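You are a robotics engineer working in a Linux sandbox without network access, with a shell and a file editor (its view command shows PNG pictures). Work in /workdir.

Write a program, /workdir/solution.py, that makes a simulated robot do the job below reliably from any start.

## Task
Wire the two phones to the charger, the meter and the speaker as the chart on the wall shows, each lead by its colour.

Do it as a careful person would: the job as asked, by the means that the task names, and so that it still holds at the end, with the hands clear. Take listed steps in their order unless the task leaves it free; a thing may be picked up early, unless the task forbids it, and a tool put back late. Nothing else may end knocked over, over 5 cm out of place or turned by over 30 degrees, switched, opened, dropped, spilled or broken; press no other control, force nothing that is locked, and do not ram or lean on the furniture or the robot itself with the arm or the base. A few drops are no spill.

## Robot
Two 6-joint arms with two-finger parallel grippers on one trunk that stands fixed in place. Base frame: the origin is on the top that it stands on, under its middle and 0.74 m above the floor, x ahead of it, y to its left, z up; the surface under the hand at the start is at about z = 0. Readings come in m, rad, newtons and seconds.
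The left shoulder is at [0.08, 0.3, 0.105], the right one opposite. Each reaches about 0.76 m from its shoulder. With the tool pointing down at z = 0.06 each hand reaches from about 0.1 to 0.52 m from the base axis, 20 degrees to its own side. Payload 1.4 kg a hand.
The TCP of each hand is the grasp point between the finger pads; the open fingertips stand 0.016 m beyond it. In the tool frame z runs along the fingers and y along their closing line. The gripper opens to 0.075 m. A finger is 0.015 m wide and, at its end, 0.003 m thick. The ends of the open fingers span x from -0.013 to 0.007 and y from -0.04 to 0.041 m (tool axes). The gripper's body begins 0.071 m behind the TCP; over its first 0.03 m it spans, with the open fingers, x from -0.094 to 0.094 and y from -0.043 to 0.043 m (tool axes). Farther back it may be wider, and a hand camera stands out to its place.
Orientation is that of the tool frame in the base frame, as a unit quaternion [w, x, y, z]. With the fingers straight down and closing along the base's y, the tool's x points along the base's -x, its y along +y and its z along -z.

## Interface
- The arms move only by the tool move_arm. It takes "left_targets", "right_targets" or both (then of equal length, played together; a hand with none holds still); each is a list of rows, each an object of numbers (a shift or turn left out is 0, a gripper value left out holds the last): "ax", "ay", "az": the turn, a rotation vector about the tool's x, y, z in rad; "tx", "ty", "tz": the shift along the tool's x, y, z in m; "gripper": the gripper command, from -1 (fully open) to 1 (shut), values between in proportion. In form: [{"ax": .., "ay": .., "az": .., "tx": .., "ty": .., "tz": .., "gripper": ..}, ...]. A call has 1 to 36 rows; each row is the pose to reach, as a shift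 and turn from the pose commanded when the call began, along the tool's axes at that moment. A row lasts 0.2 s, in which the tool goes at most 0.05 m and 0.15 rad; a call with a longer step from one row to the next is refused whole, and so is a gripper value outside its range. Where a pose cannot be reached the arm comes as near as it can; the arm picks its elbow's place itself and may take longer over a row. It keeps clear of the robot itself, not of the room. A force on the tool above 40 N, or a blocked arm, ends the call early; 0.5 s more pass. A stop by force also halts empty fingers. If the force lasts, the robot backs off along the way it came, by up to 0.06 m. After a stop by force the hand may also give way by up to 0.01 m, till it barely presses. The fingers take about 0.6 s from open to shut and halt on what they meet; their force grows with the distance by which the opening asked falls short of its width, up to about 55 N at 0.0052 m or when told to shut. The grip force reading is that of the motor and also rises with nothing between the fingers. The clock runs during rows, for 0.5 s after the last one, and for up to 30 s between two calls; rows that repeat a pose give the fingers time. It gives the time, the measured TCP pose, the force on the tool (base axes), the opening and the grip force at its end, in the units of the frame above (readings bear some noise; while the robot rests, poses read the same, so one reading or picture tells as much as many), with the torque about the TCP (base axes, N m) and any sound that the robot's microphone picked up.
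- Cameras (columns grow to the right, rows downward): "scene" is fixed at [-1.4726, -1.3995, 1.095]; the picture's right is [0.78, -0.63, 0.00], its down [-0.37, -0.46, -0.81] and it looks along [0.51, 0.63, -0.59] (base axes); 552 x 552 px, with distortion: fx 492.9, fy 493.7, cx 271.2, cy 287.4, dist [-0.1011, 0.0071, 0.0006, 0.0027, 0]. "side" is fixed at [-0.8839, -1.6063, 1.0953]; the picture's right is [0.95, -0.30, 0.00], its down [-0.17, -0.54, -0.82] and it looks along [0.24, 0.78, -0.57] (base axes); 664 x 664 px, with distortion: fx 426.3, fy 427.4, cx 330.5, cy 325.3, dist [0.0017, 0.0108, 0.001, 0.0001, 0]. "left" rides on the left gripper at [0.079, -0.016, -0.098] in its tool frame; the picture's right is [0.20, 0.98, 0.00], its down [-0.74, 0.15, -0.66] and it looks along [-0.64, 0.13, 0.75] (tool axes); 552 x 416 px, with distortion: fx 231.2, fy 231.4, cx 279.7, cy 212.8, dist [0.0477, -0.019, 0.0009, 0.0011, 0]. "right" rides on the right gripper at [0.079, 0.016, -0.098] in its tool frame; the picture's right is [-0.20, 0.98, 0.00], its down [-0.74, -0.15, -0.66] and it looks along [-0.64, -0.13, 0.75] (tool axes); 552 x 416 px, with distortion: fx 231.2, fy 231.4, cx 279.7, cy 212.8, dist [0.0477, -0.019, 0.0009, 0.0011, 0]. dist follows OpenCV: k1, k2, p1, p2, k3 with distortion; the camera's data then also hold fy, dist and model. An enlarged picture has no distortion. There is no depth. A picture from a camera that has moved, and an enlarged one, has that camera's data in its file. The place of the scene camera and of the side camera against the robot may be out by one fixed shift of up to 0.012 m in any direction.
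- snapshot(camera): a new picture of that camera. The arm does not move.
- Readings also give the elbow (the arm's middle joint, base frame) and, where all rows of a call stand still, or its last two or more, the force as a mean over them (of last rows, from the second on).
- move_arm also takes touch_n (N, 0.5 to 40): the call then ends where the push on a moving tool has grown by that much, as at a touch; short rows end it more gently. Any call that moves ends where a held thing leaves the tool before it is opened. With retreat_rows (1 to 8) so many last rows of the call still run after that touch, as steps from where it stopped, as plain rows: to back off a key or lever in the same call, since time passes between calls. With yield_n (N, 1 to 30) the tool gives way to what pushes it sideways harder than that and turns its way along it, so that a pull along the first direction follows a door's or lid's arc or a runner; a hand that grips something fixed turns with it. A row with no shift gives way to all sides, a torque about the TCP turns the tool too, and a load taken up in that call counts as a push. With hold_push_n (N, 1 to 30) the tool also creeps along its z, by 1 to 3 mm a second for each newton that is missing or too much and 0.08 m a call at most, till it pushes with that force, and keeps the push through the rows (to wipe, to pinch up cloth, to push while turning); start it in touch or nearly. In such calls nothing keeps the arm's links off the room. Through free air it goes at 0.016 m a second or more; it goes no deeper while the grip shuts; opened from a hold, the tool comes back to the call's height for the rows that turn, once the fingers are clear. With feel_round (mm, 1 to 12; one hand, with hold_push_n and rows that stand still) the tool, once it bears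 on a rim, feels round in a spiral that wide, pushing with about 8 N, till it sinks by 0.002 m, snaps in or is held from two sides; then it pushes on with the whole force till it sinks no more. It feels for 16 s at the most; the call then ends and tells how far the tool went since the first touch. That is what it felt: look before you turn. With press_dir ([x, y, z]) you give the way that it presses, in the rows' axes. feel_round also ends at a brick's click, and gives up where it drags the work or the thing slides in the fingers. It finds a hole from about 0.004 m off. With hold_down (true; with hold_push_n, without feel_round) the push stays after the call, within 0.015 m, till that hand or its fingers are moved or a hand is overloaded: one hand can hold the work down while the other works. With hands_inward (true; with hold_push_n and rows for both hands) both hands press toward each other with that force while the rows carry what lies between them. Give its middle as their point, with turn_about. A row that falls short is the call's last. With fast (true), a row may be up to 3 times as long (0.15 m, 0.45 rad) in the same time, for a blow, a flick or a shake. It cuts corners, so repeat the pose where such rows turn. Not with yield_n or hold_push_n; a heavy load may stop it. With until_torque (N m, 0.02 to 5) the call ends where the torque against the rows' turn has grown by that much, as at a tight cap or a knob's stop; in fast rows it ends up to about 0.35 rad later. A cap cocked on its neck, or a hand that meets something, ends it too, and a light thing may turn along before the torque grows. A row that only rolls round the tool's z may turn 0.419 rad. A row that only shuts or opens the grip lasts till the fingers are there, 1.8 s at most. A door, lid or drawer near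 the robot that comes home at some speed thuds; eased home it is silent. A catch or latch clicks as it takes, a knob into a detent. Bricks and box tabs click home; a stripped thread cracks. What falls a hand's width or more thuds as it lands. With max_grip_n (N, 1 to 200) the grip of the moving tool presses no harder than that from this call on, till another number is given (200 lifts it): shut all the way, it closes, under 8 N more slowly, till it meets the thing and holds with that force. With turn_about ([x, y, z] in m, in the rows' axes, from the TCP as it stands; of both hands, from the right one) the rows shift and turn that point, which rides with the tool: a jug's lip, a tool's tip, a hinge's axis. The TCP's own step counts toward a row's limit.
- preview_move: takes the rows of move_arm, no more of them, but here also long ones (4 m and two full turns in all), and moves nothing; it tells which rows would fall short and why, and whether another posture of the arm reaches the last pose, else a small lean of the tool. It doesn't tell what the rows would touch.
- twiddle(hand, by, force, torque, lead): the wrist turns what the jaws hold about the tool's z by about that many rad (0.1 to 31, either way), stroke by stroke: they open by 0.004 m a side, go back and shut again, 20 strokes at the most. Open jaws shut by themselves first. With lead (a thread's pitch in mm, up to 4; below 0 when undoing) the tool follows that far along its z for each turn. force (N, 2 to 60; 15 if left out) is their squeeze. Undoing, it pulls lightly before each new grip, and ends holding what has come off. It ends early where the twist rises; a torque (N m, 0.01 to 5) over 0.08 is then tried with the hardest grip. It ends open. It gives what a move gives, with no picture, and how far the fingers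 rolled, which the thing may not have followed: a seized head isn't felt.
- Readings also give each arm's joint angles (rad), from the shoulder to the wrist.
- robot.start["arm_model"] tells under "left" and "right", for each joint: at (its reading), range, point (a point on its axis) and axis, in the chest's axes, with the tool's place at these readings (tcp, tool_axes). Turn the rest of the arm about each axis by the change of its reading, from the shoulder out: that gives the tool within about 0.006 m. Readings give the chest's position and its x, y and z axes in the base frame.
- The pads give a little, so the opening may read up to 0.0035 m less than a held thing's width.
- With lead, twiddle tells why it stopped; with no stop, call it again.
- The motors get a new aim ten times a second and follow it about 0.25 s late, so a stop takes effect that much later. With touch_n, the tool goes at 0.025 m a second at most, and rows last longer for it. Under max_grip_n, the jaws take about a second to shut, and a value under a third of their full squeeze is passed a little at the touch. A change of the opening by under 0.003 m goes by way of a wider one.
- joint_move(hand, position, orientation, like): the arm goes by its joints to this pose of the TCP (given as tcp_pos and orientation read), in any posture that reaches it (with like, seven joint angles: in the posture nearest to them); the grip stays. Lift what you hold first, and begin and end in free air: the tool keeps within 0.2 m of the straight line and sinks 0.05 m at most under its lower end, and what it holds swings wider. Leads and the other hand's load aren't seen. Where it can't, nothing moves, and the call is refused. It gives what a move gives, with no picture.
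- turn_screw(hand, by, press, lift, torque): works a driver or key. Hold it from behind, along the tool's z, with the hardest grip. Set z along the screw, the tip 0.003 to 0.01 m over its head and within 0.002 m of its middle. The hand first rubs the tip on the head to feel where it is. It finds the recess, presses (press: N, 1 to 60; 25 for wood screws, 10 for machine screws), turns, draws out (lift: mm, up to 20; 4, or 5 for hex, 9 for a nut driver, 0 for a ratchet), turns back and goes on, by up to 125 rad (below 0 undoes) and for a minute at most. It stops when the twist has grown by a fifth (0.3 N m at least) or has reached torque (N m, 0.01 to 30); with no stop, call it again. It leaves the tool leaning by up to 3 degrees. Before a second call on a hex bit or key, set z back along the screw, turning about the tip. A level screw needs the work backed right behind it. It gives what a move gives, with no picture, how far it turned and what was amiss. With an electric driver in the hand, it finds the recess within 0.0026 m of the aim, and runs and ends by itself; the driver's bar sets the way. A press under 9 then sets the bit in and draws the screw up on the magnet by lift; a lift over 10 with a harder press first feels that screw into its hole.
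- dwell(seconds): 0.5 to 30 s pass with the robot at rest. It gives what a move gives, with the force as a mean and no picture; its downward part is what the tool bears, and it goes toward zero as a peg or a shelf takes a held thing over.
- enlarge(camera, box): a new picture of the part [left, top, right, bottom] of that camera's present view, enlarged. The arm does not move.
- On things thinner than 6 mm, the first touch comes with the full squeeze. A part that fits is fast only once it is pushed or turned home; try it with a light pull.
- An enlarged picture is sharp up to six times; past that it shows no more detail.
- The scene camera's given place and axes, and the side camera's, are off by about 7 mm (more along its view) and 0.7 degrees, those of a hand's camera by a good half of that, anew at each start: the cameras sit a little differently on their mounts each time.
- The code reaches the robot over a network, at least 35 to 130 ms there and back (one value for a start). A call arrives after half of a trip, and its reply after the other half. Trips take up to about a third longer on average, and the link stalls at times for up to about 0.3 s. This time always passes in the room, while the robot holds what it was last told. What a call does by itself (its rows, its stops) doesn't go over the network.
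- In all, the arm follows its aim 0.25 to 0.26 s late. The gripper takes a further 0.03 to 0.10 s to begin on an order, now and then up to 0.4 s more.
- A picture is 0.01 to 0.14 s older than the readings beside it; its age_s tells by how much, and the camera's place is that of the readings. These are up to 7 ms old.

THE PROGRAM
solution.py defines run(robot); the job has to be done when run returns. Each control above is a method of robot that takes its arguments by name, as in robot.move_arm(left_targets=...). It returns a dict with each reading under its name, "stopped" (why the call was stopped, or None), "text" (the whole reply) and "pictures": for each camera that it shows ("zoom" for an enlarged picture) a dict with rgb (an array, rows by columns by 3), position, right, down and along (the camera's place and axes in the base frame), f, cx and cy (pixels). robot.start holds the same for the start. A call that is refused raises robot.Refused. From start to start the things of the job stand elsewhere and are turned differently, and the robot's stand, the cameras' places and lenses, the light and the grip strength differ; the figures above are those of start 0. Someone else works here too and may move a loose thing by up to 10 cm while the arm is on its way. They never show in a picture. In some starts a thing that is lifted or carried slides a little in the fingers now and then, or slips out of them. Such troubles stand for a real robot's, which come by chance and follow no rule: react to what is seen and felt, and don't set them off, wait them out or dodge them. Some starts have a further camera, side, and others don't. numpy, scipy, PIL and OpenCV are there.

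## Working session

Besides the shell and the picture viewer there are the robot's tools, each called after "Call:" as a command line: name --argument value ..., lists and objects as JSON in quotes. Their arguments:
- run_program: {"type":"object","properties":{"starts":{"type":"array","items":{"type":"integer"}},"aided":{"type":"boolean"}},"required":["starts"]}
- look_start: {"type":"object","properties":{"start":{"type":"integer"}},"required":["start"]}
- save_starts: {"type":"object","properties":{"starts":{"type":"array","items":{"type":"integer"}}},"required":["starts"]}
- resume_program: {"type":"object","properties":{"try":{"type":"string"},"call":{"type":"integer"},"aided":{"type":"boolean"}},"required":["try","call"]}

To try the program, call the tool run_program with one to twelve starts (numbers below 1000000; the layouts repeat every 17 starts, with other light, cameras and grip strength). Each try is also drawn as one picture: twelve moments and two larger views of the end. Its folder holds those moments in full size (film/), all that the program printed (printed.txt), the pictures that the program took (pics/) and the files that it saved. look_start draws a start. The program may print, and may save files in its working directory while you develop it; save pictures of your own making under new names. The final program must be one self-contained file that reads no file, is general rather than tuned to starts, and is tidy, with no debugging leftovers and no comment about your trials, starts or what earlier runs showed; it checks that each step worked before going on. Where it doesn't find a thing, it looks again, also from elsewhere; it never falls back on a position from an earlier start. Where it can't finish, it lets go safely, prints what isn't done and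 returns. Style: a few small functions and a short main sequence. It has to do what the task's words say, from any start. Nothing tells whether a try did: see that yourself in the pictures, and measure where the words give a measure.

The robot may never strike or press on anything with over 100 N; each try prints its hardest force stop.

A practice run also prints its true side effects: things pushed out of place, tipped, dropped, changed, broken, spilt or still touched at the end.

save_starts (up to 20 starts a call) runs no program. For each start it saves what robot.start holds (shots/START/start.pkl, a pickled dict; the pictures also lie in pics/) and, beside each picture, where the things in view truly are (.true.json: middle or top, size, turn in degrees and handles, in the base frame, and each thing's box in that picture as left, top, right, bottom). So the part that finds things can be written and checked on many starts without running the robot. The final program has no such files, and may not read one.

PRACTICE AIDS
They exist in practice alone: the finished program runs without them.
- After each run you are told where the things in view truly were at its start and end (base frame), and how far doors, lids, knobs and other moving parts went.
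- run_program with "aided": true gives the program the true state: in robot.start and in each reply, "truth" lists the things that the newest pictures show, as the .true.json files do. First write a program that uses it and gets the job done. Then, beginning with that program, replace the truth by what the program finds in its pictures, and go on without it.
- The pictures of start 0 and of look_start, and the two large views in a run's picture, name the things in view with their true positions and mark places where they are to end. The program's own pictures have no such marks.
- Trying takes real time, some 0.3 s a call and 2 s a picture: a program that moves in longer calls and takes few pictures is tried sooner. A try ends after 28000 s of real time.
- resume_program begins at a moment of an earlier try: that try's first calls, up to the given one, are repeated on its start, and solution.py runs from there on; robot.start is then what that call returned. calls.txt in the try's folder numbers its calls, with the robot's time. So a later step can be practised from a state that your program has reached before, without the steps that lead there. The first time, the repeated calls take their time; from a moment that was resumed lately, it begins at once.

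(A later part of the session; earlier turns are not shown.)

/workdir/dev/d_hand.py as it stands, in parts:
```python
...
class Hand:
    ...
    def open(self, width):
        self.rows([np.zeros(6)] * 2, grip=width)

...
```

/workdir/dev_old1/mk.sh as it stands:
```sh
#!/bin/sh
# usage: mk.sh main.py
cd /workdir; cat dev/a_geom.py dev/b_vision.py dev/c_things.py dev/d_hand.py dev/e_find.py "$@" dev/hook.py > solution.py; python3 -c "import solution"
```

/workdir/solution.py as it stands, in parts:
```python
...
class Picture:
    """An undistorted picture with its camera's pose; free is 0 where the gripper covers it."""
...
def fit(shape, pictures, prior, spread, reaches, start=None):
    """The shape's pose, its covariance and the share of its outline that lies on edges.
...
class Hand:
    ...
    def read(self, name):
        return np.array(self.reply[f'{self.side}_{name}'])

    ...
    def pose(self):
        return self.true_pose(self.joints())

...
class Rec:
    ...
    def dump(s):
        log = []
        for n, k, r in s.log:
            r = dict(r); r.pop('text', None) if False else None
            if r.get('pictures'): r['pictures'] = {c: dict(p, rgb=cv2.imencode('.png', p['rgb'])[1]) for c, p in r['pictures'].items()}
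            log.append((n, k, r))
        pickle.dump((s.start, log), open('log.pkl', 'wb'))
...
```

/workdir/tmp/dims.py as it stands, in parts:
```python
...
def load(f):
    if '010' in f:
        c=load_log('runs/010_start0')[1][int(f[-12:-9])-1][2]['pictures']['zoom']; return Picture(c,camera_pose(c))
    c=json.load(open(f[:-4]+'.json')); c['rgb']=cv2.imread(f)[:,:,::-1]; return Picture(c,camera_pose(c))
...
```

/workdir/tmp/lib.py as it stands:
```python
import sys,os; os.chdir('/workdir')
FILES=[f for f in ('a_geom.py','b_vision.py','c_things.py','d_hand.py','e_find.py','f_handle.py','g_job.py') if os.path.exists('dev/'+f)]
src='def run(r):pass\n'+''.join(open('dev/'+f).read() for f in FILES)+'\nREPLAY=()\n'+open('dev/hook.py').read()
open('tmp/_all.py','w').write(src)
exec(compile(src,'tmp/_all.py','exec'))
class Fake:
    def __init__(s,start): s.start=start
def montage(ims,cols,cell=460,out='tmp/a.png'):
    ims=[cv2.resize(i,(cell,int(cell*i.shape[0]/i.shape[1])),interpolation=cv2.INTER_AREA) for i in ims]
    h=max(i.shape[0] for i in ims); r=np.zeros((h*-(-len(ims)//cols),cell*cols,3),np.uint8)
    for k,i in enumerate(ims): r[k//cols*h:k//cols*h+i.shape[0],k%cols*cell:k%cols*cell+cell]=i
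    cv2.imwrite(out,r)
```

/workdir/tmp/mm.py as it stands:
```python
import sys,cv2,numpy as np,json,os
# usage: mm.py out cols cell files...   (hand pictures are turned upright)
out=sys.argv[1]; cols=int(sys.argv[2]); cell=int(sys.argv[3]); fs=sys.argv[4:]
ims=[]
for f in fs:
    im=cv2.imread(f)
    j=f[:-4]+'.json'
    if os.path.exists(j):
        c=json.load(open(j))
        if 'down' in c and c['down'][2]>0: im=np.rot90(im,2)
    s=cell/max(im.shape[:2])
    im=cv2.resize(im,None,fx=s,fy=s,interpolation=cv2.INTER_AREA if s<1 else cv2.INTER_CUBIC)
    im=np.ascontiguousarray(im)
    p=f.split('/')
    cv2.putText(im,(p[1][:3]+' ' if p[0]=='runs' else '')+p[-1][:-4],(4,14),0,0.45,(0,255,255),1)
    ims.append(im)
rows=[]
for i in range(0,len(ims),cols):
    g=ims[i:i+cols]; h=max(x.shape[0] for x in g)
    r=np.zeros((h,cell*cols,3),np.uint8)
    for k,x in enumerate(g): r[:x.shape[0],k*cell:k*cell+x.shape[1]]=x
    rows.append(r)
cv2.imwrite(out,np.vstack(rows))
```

View /workdir/tmp/a.png

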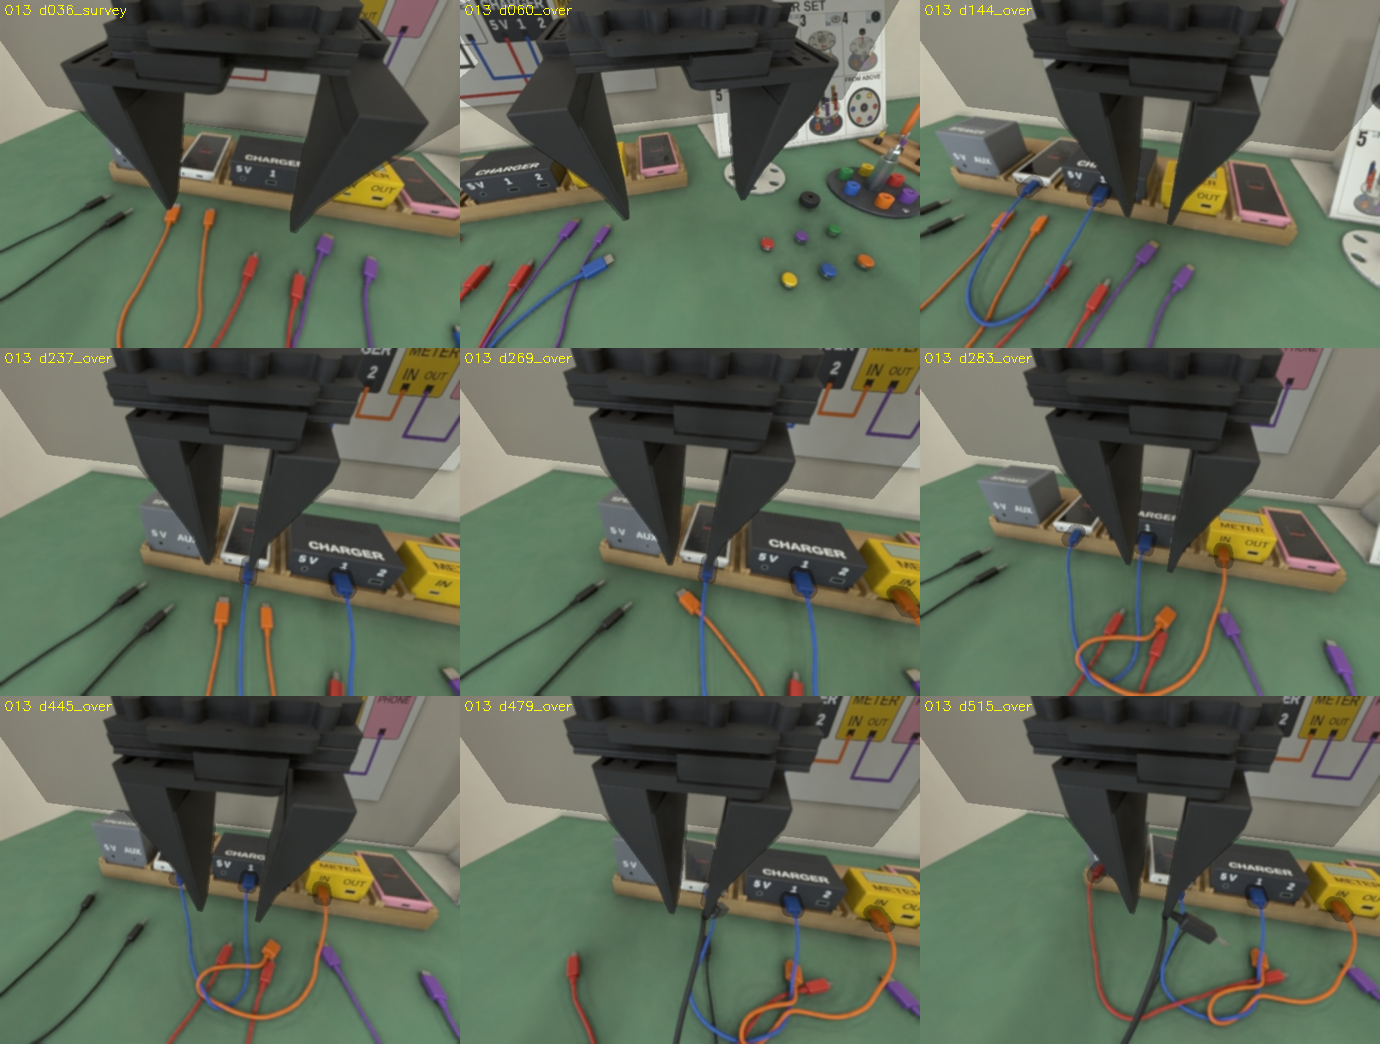

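```bash
cd /workdir && cat > tmp/lay.py <<'E'
import json,glob,numpy as np,cv2
COL={'black':(30,30,30),'orange':(0,128,255),'red':(0,0,220),'purple':(200,50,160),'blue':(230,80,30)}
ims=[]
for s in range(17):
    things={}
    for f in glob.glob(f'shots/{s}/pics/*.true.json'):
        for t in json.load(open(f))['things']: things[(t['name'],tuple(t['centre']))]=t
    ref={'test speaker':(.035,.175),'charge meter':(.03,-.166),'pink phone':(.067,-.263),'guide disc':(-.004,-.435),'bench charger':(.045,-.04)}
    o=[np.array(t['centre'][:2])-ref[t['name']] for t in things.values() if t['name'] in ref and t['name']!='guide disc'][0]
    im=np.full((230,460,3),200,np.uint8)
    P=lambda p:(int(200-(p[1]-o[1])*620),int(15-(p[0]-o[0])*620))
    cv2.line(im,P(o+[0,.228]),P(o+[0,-.307]),(60,120,160),3)
    for y,c in ((195,'red'),(155,'black'),(97,'black'),(70,'blue'),(2,'red'),(-40,'blue'),(-82,'orange'),(-146,'orange'),(-186,'purple'),(-263,'purple')): cv2.circle(im,P(o+[0,y/1000]),4,COL[c],-1)
    for t in things.values():
        c=t['name'].split()[0]
        if t['name'].endswith('lead'): cv2.polylines(im,[np.array([P(p) for p in t['corners']])],True,COL[c],1)
        elif t['name'].endswith('plug'): cv2.circle(im,P(t['centre']),5,COL[c],-1)
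        elif 'cap' in t['name'] or 'knob' in t['name']: cv2.circle(im,P(t['centre']),4,(0,150,0),1)
    cv2.line(im,P([0.1,0]),P([.5,0]),(255,255,255),1)
    cv2.putText(im,'%d x0 %.3f y0 %.3f'%(s,*o),(4,222),0,.5,(0,0,0),1); cv2.rectangle(im,(0,0),(459,229),(0,0,0),1); ims.append(im)
ims.append(ims[0]*0)
cv2.imwrite('tmp/a.png',np.vstack([np.hstack(ims[i:i+3]) for i in range(0,18,3)]))
E
python3 tmp/lay.py
```

```text
(no output)
```

View /workdir/tmp/a.png

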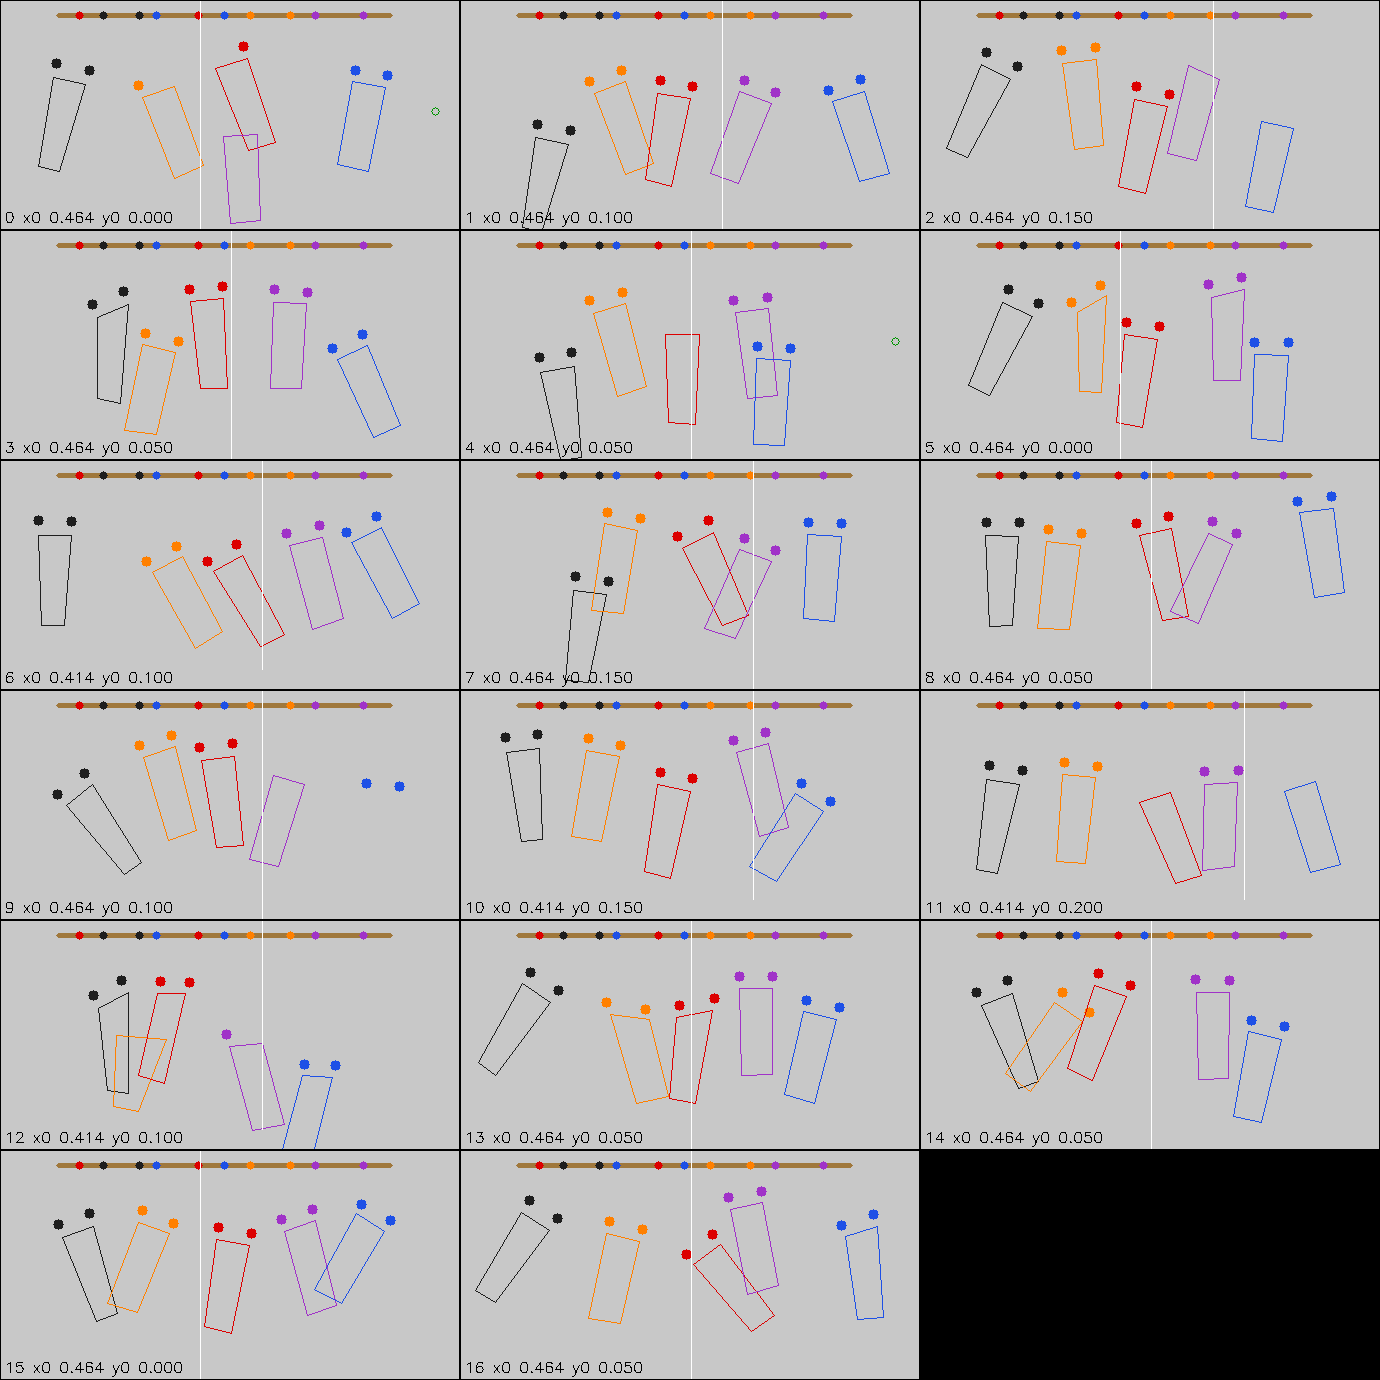

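```bash
cd /workdir && R=runs/013_start2; python3 tmp/mm.py tmp/a.png 3 460 $R/d157_noshelf.jpg $R/d213_noshelf.jpg $R/d542_noshelf.jpg $R/d305_noshelf.jpg $R/d337_examine.jpg $R/d340_plug.jpg $R/d342_plug.jpg $R/d398_plug.jpg $R/d427_plug.jpg  $R/d468_plug.jpg $R/d031_chart.jpg $R/d032_chart.jpg; sed -n '60,100p' $R/calls.txt | cut -c1-100
```

```text
60 97.5 s enlarge
61 98.0 s enlarge
62 98.5 s enlarge
63 98.8 s enlarge
64 100.9 s move_arm
65 101.0 s enlarge
66 101.5 s enlarge
67 101.8 s enlarge
68 104.4 s move_arm
69 104.5 s enlarge
70 104.9 s enlarge
71 105.2 s enlarge
72 108.1 s move_arm
73 108.2 s enlarge
74 108.7 s enlarge
75 113.1 s move_arm
76 116.0 s move_arm
77 116.1 s enlarge
78 117.8 s move_arm
79 117.9 s enlarge
80 119.0 s move_arm
81 120.5 s move_arm
82 121.7 s move_arm
83 125.0 s move_arm
84 125.2 s enlarge
85 125.3 s enlarge
86 127.7 s move_arm
87 127.8 s enlarge
88 130.1 s move_arm
89 130.2 s enlarge
90 132.6 s move_arm
91 132.7 s enlarge
92 134.4 s move_arm
93 134.5 s enlarge
94 136.2 s move_arm
95 136.3 s enlarge
96 138.1 s move_arm
97 138.2 s enlarge
98 139.9 s move_arm
99 140.0 s enlarge
100 141.7 s move_arm
```

View /workdir/tmp/a.png

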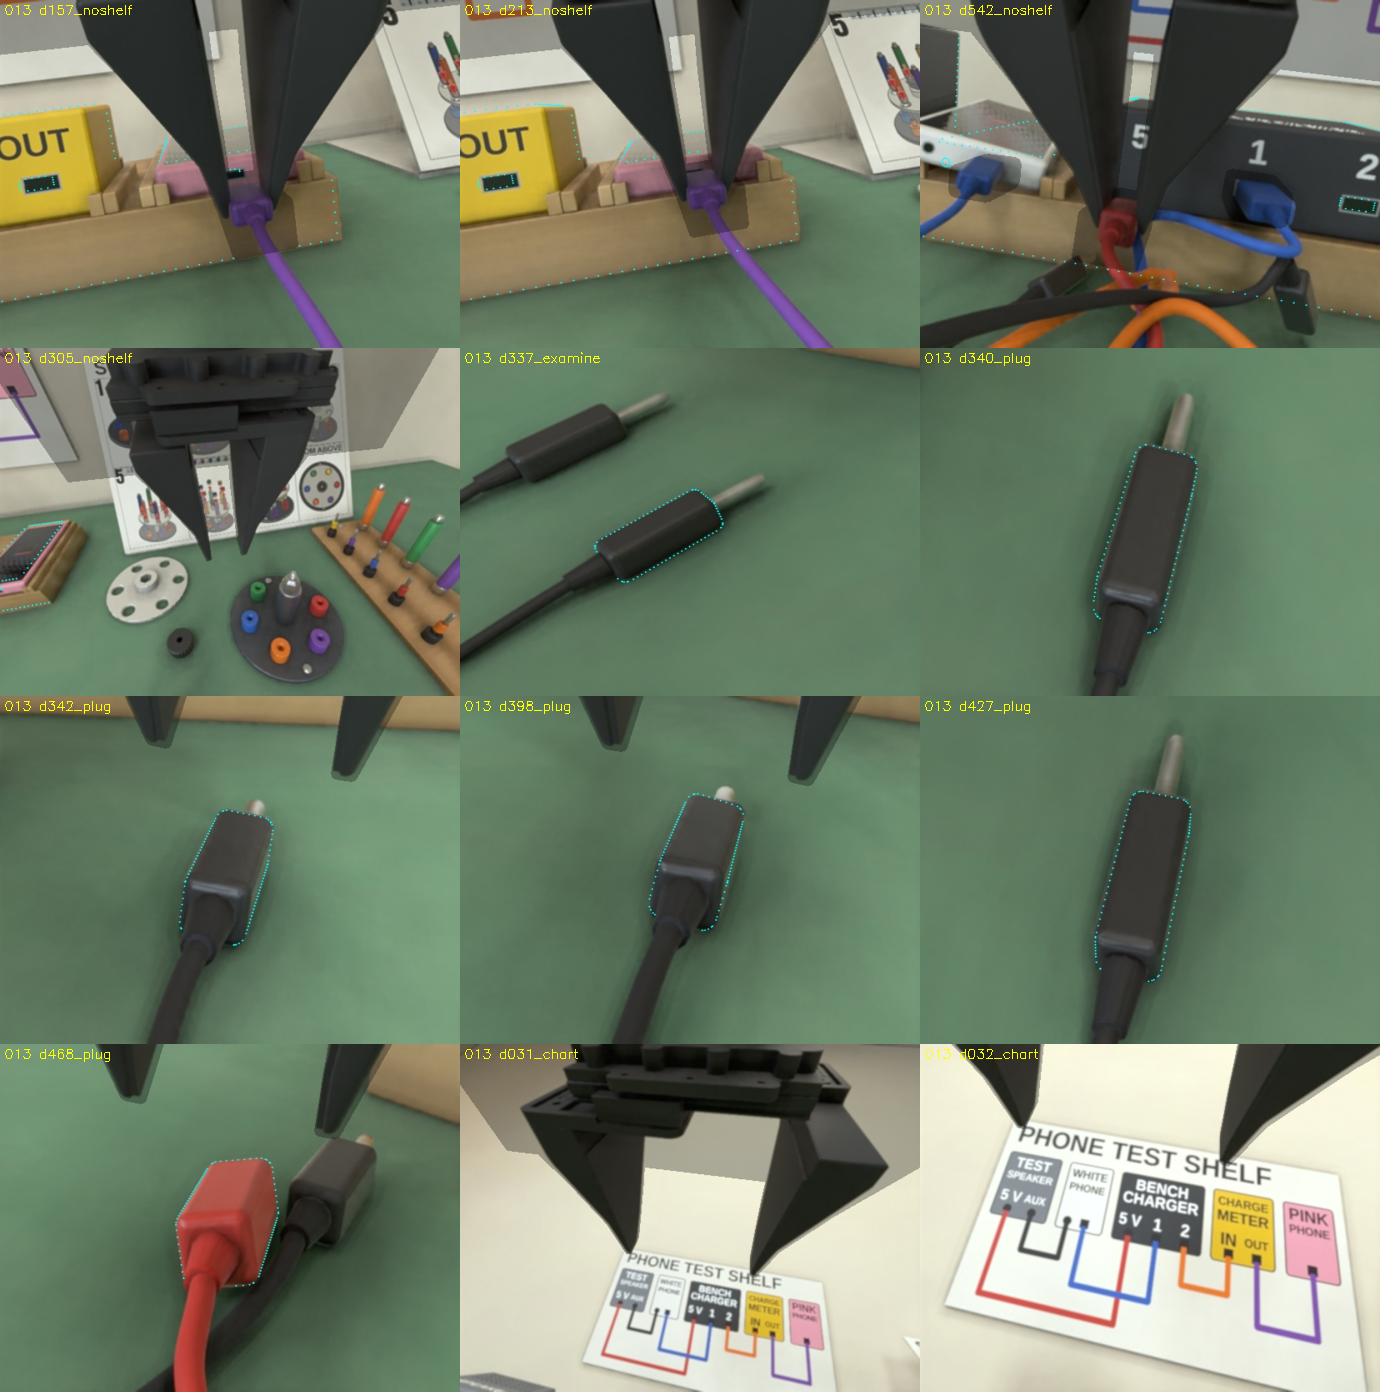

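```bash
cd /workdir && cat > tmp/harvest.py <<'E'
# replays a run offline with its own solution.py and stores every call of fit
import sys,os,pickle,io,contextlib,time
run=os.path.abspath(sys.argv[1]); os.makedirs('/tmp/hv',exist_ok=True); os.chdir('/tmp/hv')
G={'__name__':'x'}; exec(compile(open(run+'/solution.py').read(),'s','exec'),G)
np=G['np']; G['REPLAY']=(run,10**9); G['show']=lambda *a:None
out=[]; fit=G['fit']; ps=G['plug_shape']; Pic=G['Picture']; init=Pic.__init__
def init2(s,shot,pose,gains): init(s,shot,pose,gains); s.n=len(G['REC'].log); s.gains=gains
Pic.__init__=init2
def ps2(size,colour,*a,**k):
    s=ps(size,colour,*a,**k); s.tag=(size,colour); return s
G['plug_shape']=ps2
def fit2(shape,pics,prior,spread,reaches,start=None):
    r=fit(shape,pics,prior,spread,reaches,start); p=pics[0] if isinstance(pics,list) else pics; f=sys._getframe(1)
    out.append(dict(who=f.f_code.co_name,up=f.f_back.f_back.f_code.co_name,tag=getattr(shape,'tag',None),n=p.n,pose=p.pose.copy(),gains=p.gains,free=np.packbits(p.free>.5),prior=prior,spread=spread,reaches=reaches,start=start,result=r))
    return r
G['fit']=fit2
t=time.time()
try:
    with contextlib.redirect_stdout(io.StringIO()): G['run'](None)
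except SystemExit: pass
pickle.dump(out,open(run+'/fits.pkl','wb')); print(run,len(out),len(G['REC'].log),time.time()-t)
E
cat >> tmp/lib.py <<'E'
def load_fits(run):
    start,log=pickle.load(open(run+'/log.pkl','rb')); fits=pickle.load(open(run+'/fits.pkl','rb'))
    def pic(f):
        shot=dict(log[f['n']-1][2]['pictures']['zoom']); shot['rgb']=cv2.imdecode(shot['rgb'],1)
        p=Picture(shot,f['pose'].copy(),f['gains']); p.free=np.unpackbits(f['free'])[:p.free.size].reshape(p.free.shape).astype(np.float32); return p
    return fits,pic
E
python3 tmp/harvest.py runs/013_start2 & python3 tmp/harvest.py runs/013_start0; wait; nproc
```

```text
/workdir/runs/013_start0 67 124 11.518957138061523
/workdir/runs/013_start2 318 551 49.84686827659607
2
```

```bash
cd /workdir && ls dev tmp runs && wc -l dev/*.py && cat dev/mk.sh
```

```text
dev:
a_geom.py
b_vision.py
base.py
c_things.py
d_hand.py
e1.py
e2.py
e3.py
e4.py
e5.py
e_find.py
f_handle.py
g_job.py
geo0.py
hook.py
mk.sh
t1.py
t2.py
t3.py
t4.py
t5.py
vis0.py
x1.py
x2.py
x3.py
x4.py

runs:
002_start0
003_start0
004_start0
005_start1
005_start10
005_start11
005_start12
005_start15
005_start2
005_start6
005_start7
006_start0
007_start0
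007_start6
008_start0
009_start0
010_start0
011_start0
012_start0
013_start0
013_start2

tmp:
_all.py
a.png
cmd.py
col.py
col2.py
col3.py
col4.py
crop.py
dims.py
g.pkl
h1.py
h2.py
h3.py
harvest.py
kin.py
lay.py
lib.py
list.py
m0.png
m1.png
m2.png
mm.py
mont.py
pnp.py
poses.pkl
reach.py
side.py
   80 dev/a_geom.py
  210 dev/b_vision.py
   36 dev/base.py
   94 dev/c_things.py
  206 dev/d_hand.py
   17 dev/e1.py
   16 dev/e2.py
   19 dev/e3.py
   22 dev/e4.py
   13 dev/e5.py
   78 dev/e_find.py
  251 dev/f_handle.py
   70 dev/g_job.py
   90 dev/geo0.py
   54 dev/hook.py
   11 dev/t1.py
   45 dev/t2.py
   45 dev/t3.py
   22 dev/t4.py
   25 dev/t5.py
  121 dev/vis0.py
   22 dev/x1.py
   65 dev/x2.py
   78 dev/x3.py
  102 dev/x4.py
 1792 total
#!/bin/sh
# usage: mk.sh [extra.py ...]   builds the development solution.py (with hook)
cd /workdir; (cat dev/a_geom.py dev/b_vision.py dev/c_things.py dev/d_hand.py dev/e_find.py dev/f_handle.py dev/g_job.py; echo "REPLAY=()"; cat /dev/null "$@" dev/hook.py) > solution.py; python3 -c "import solution"
```

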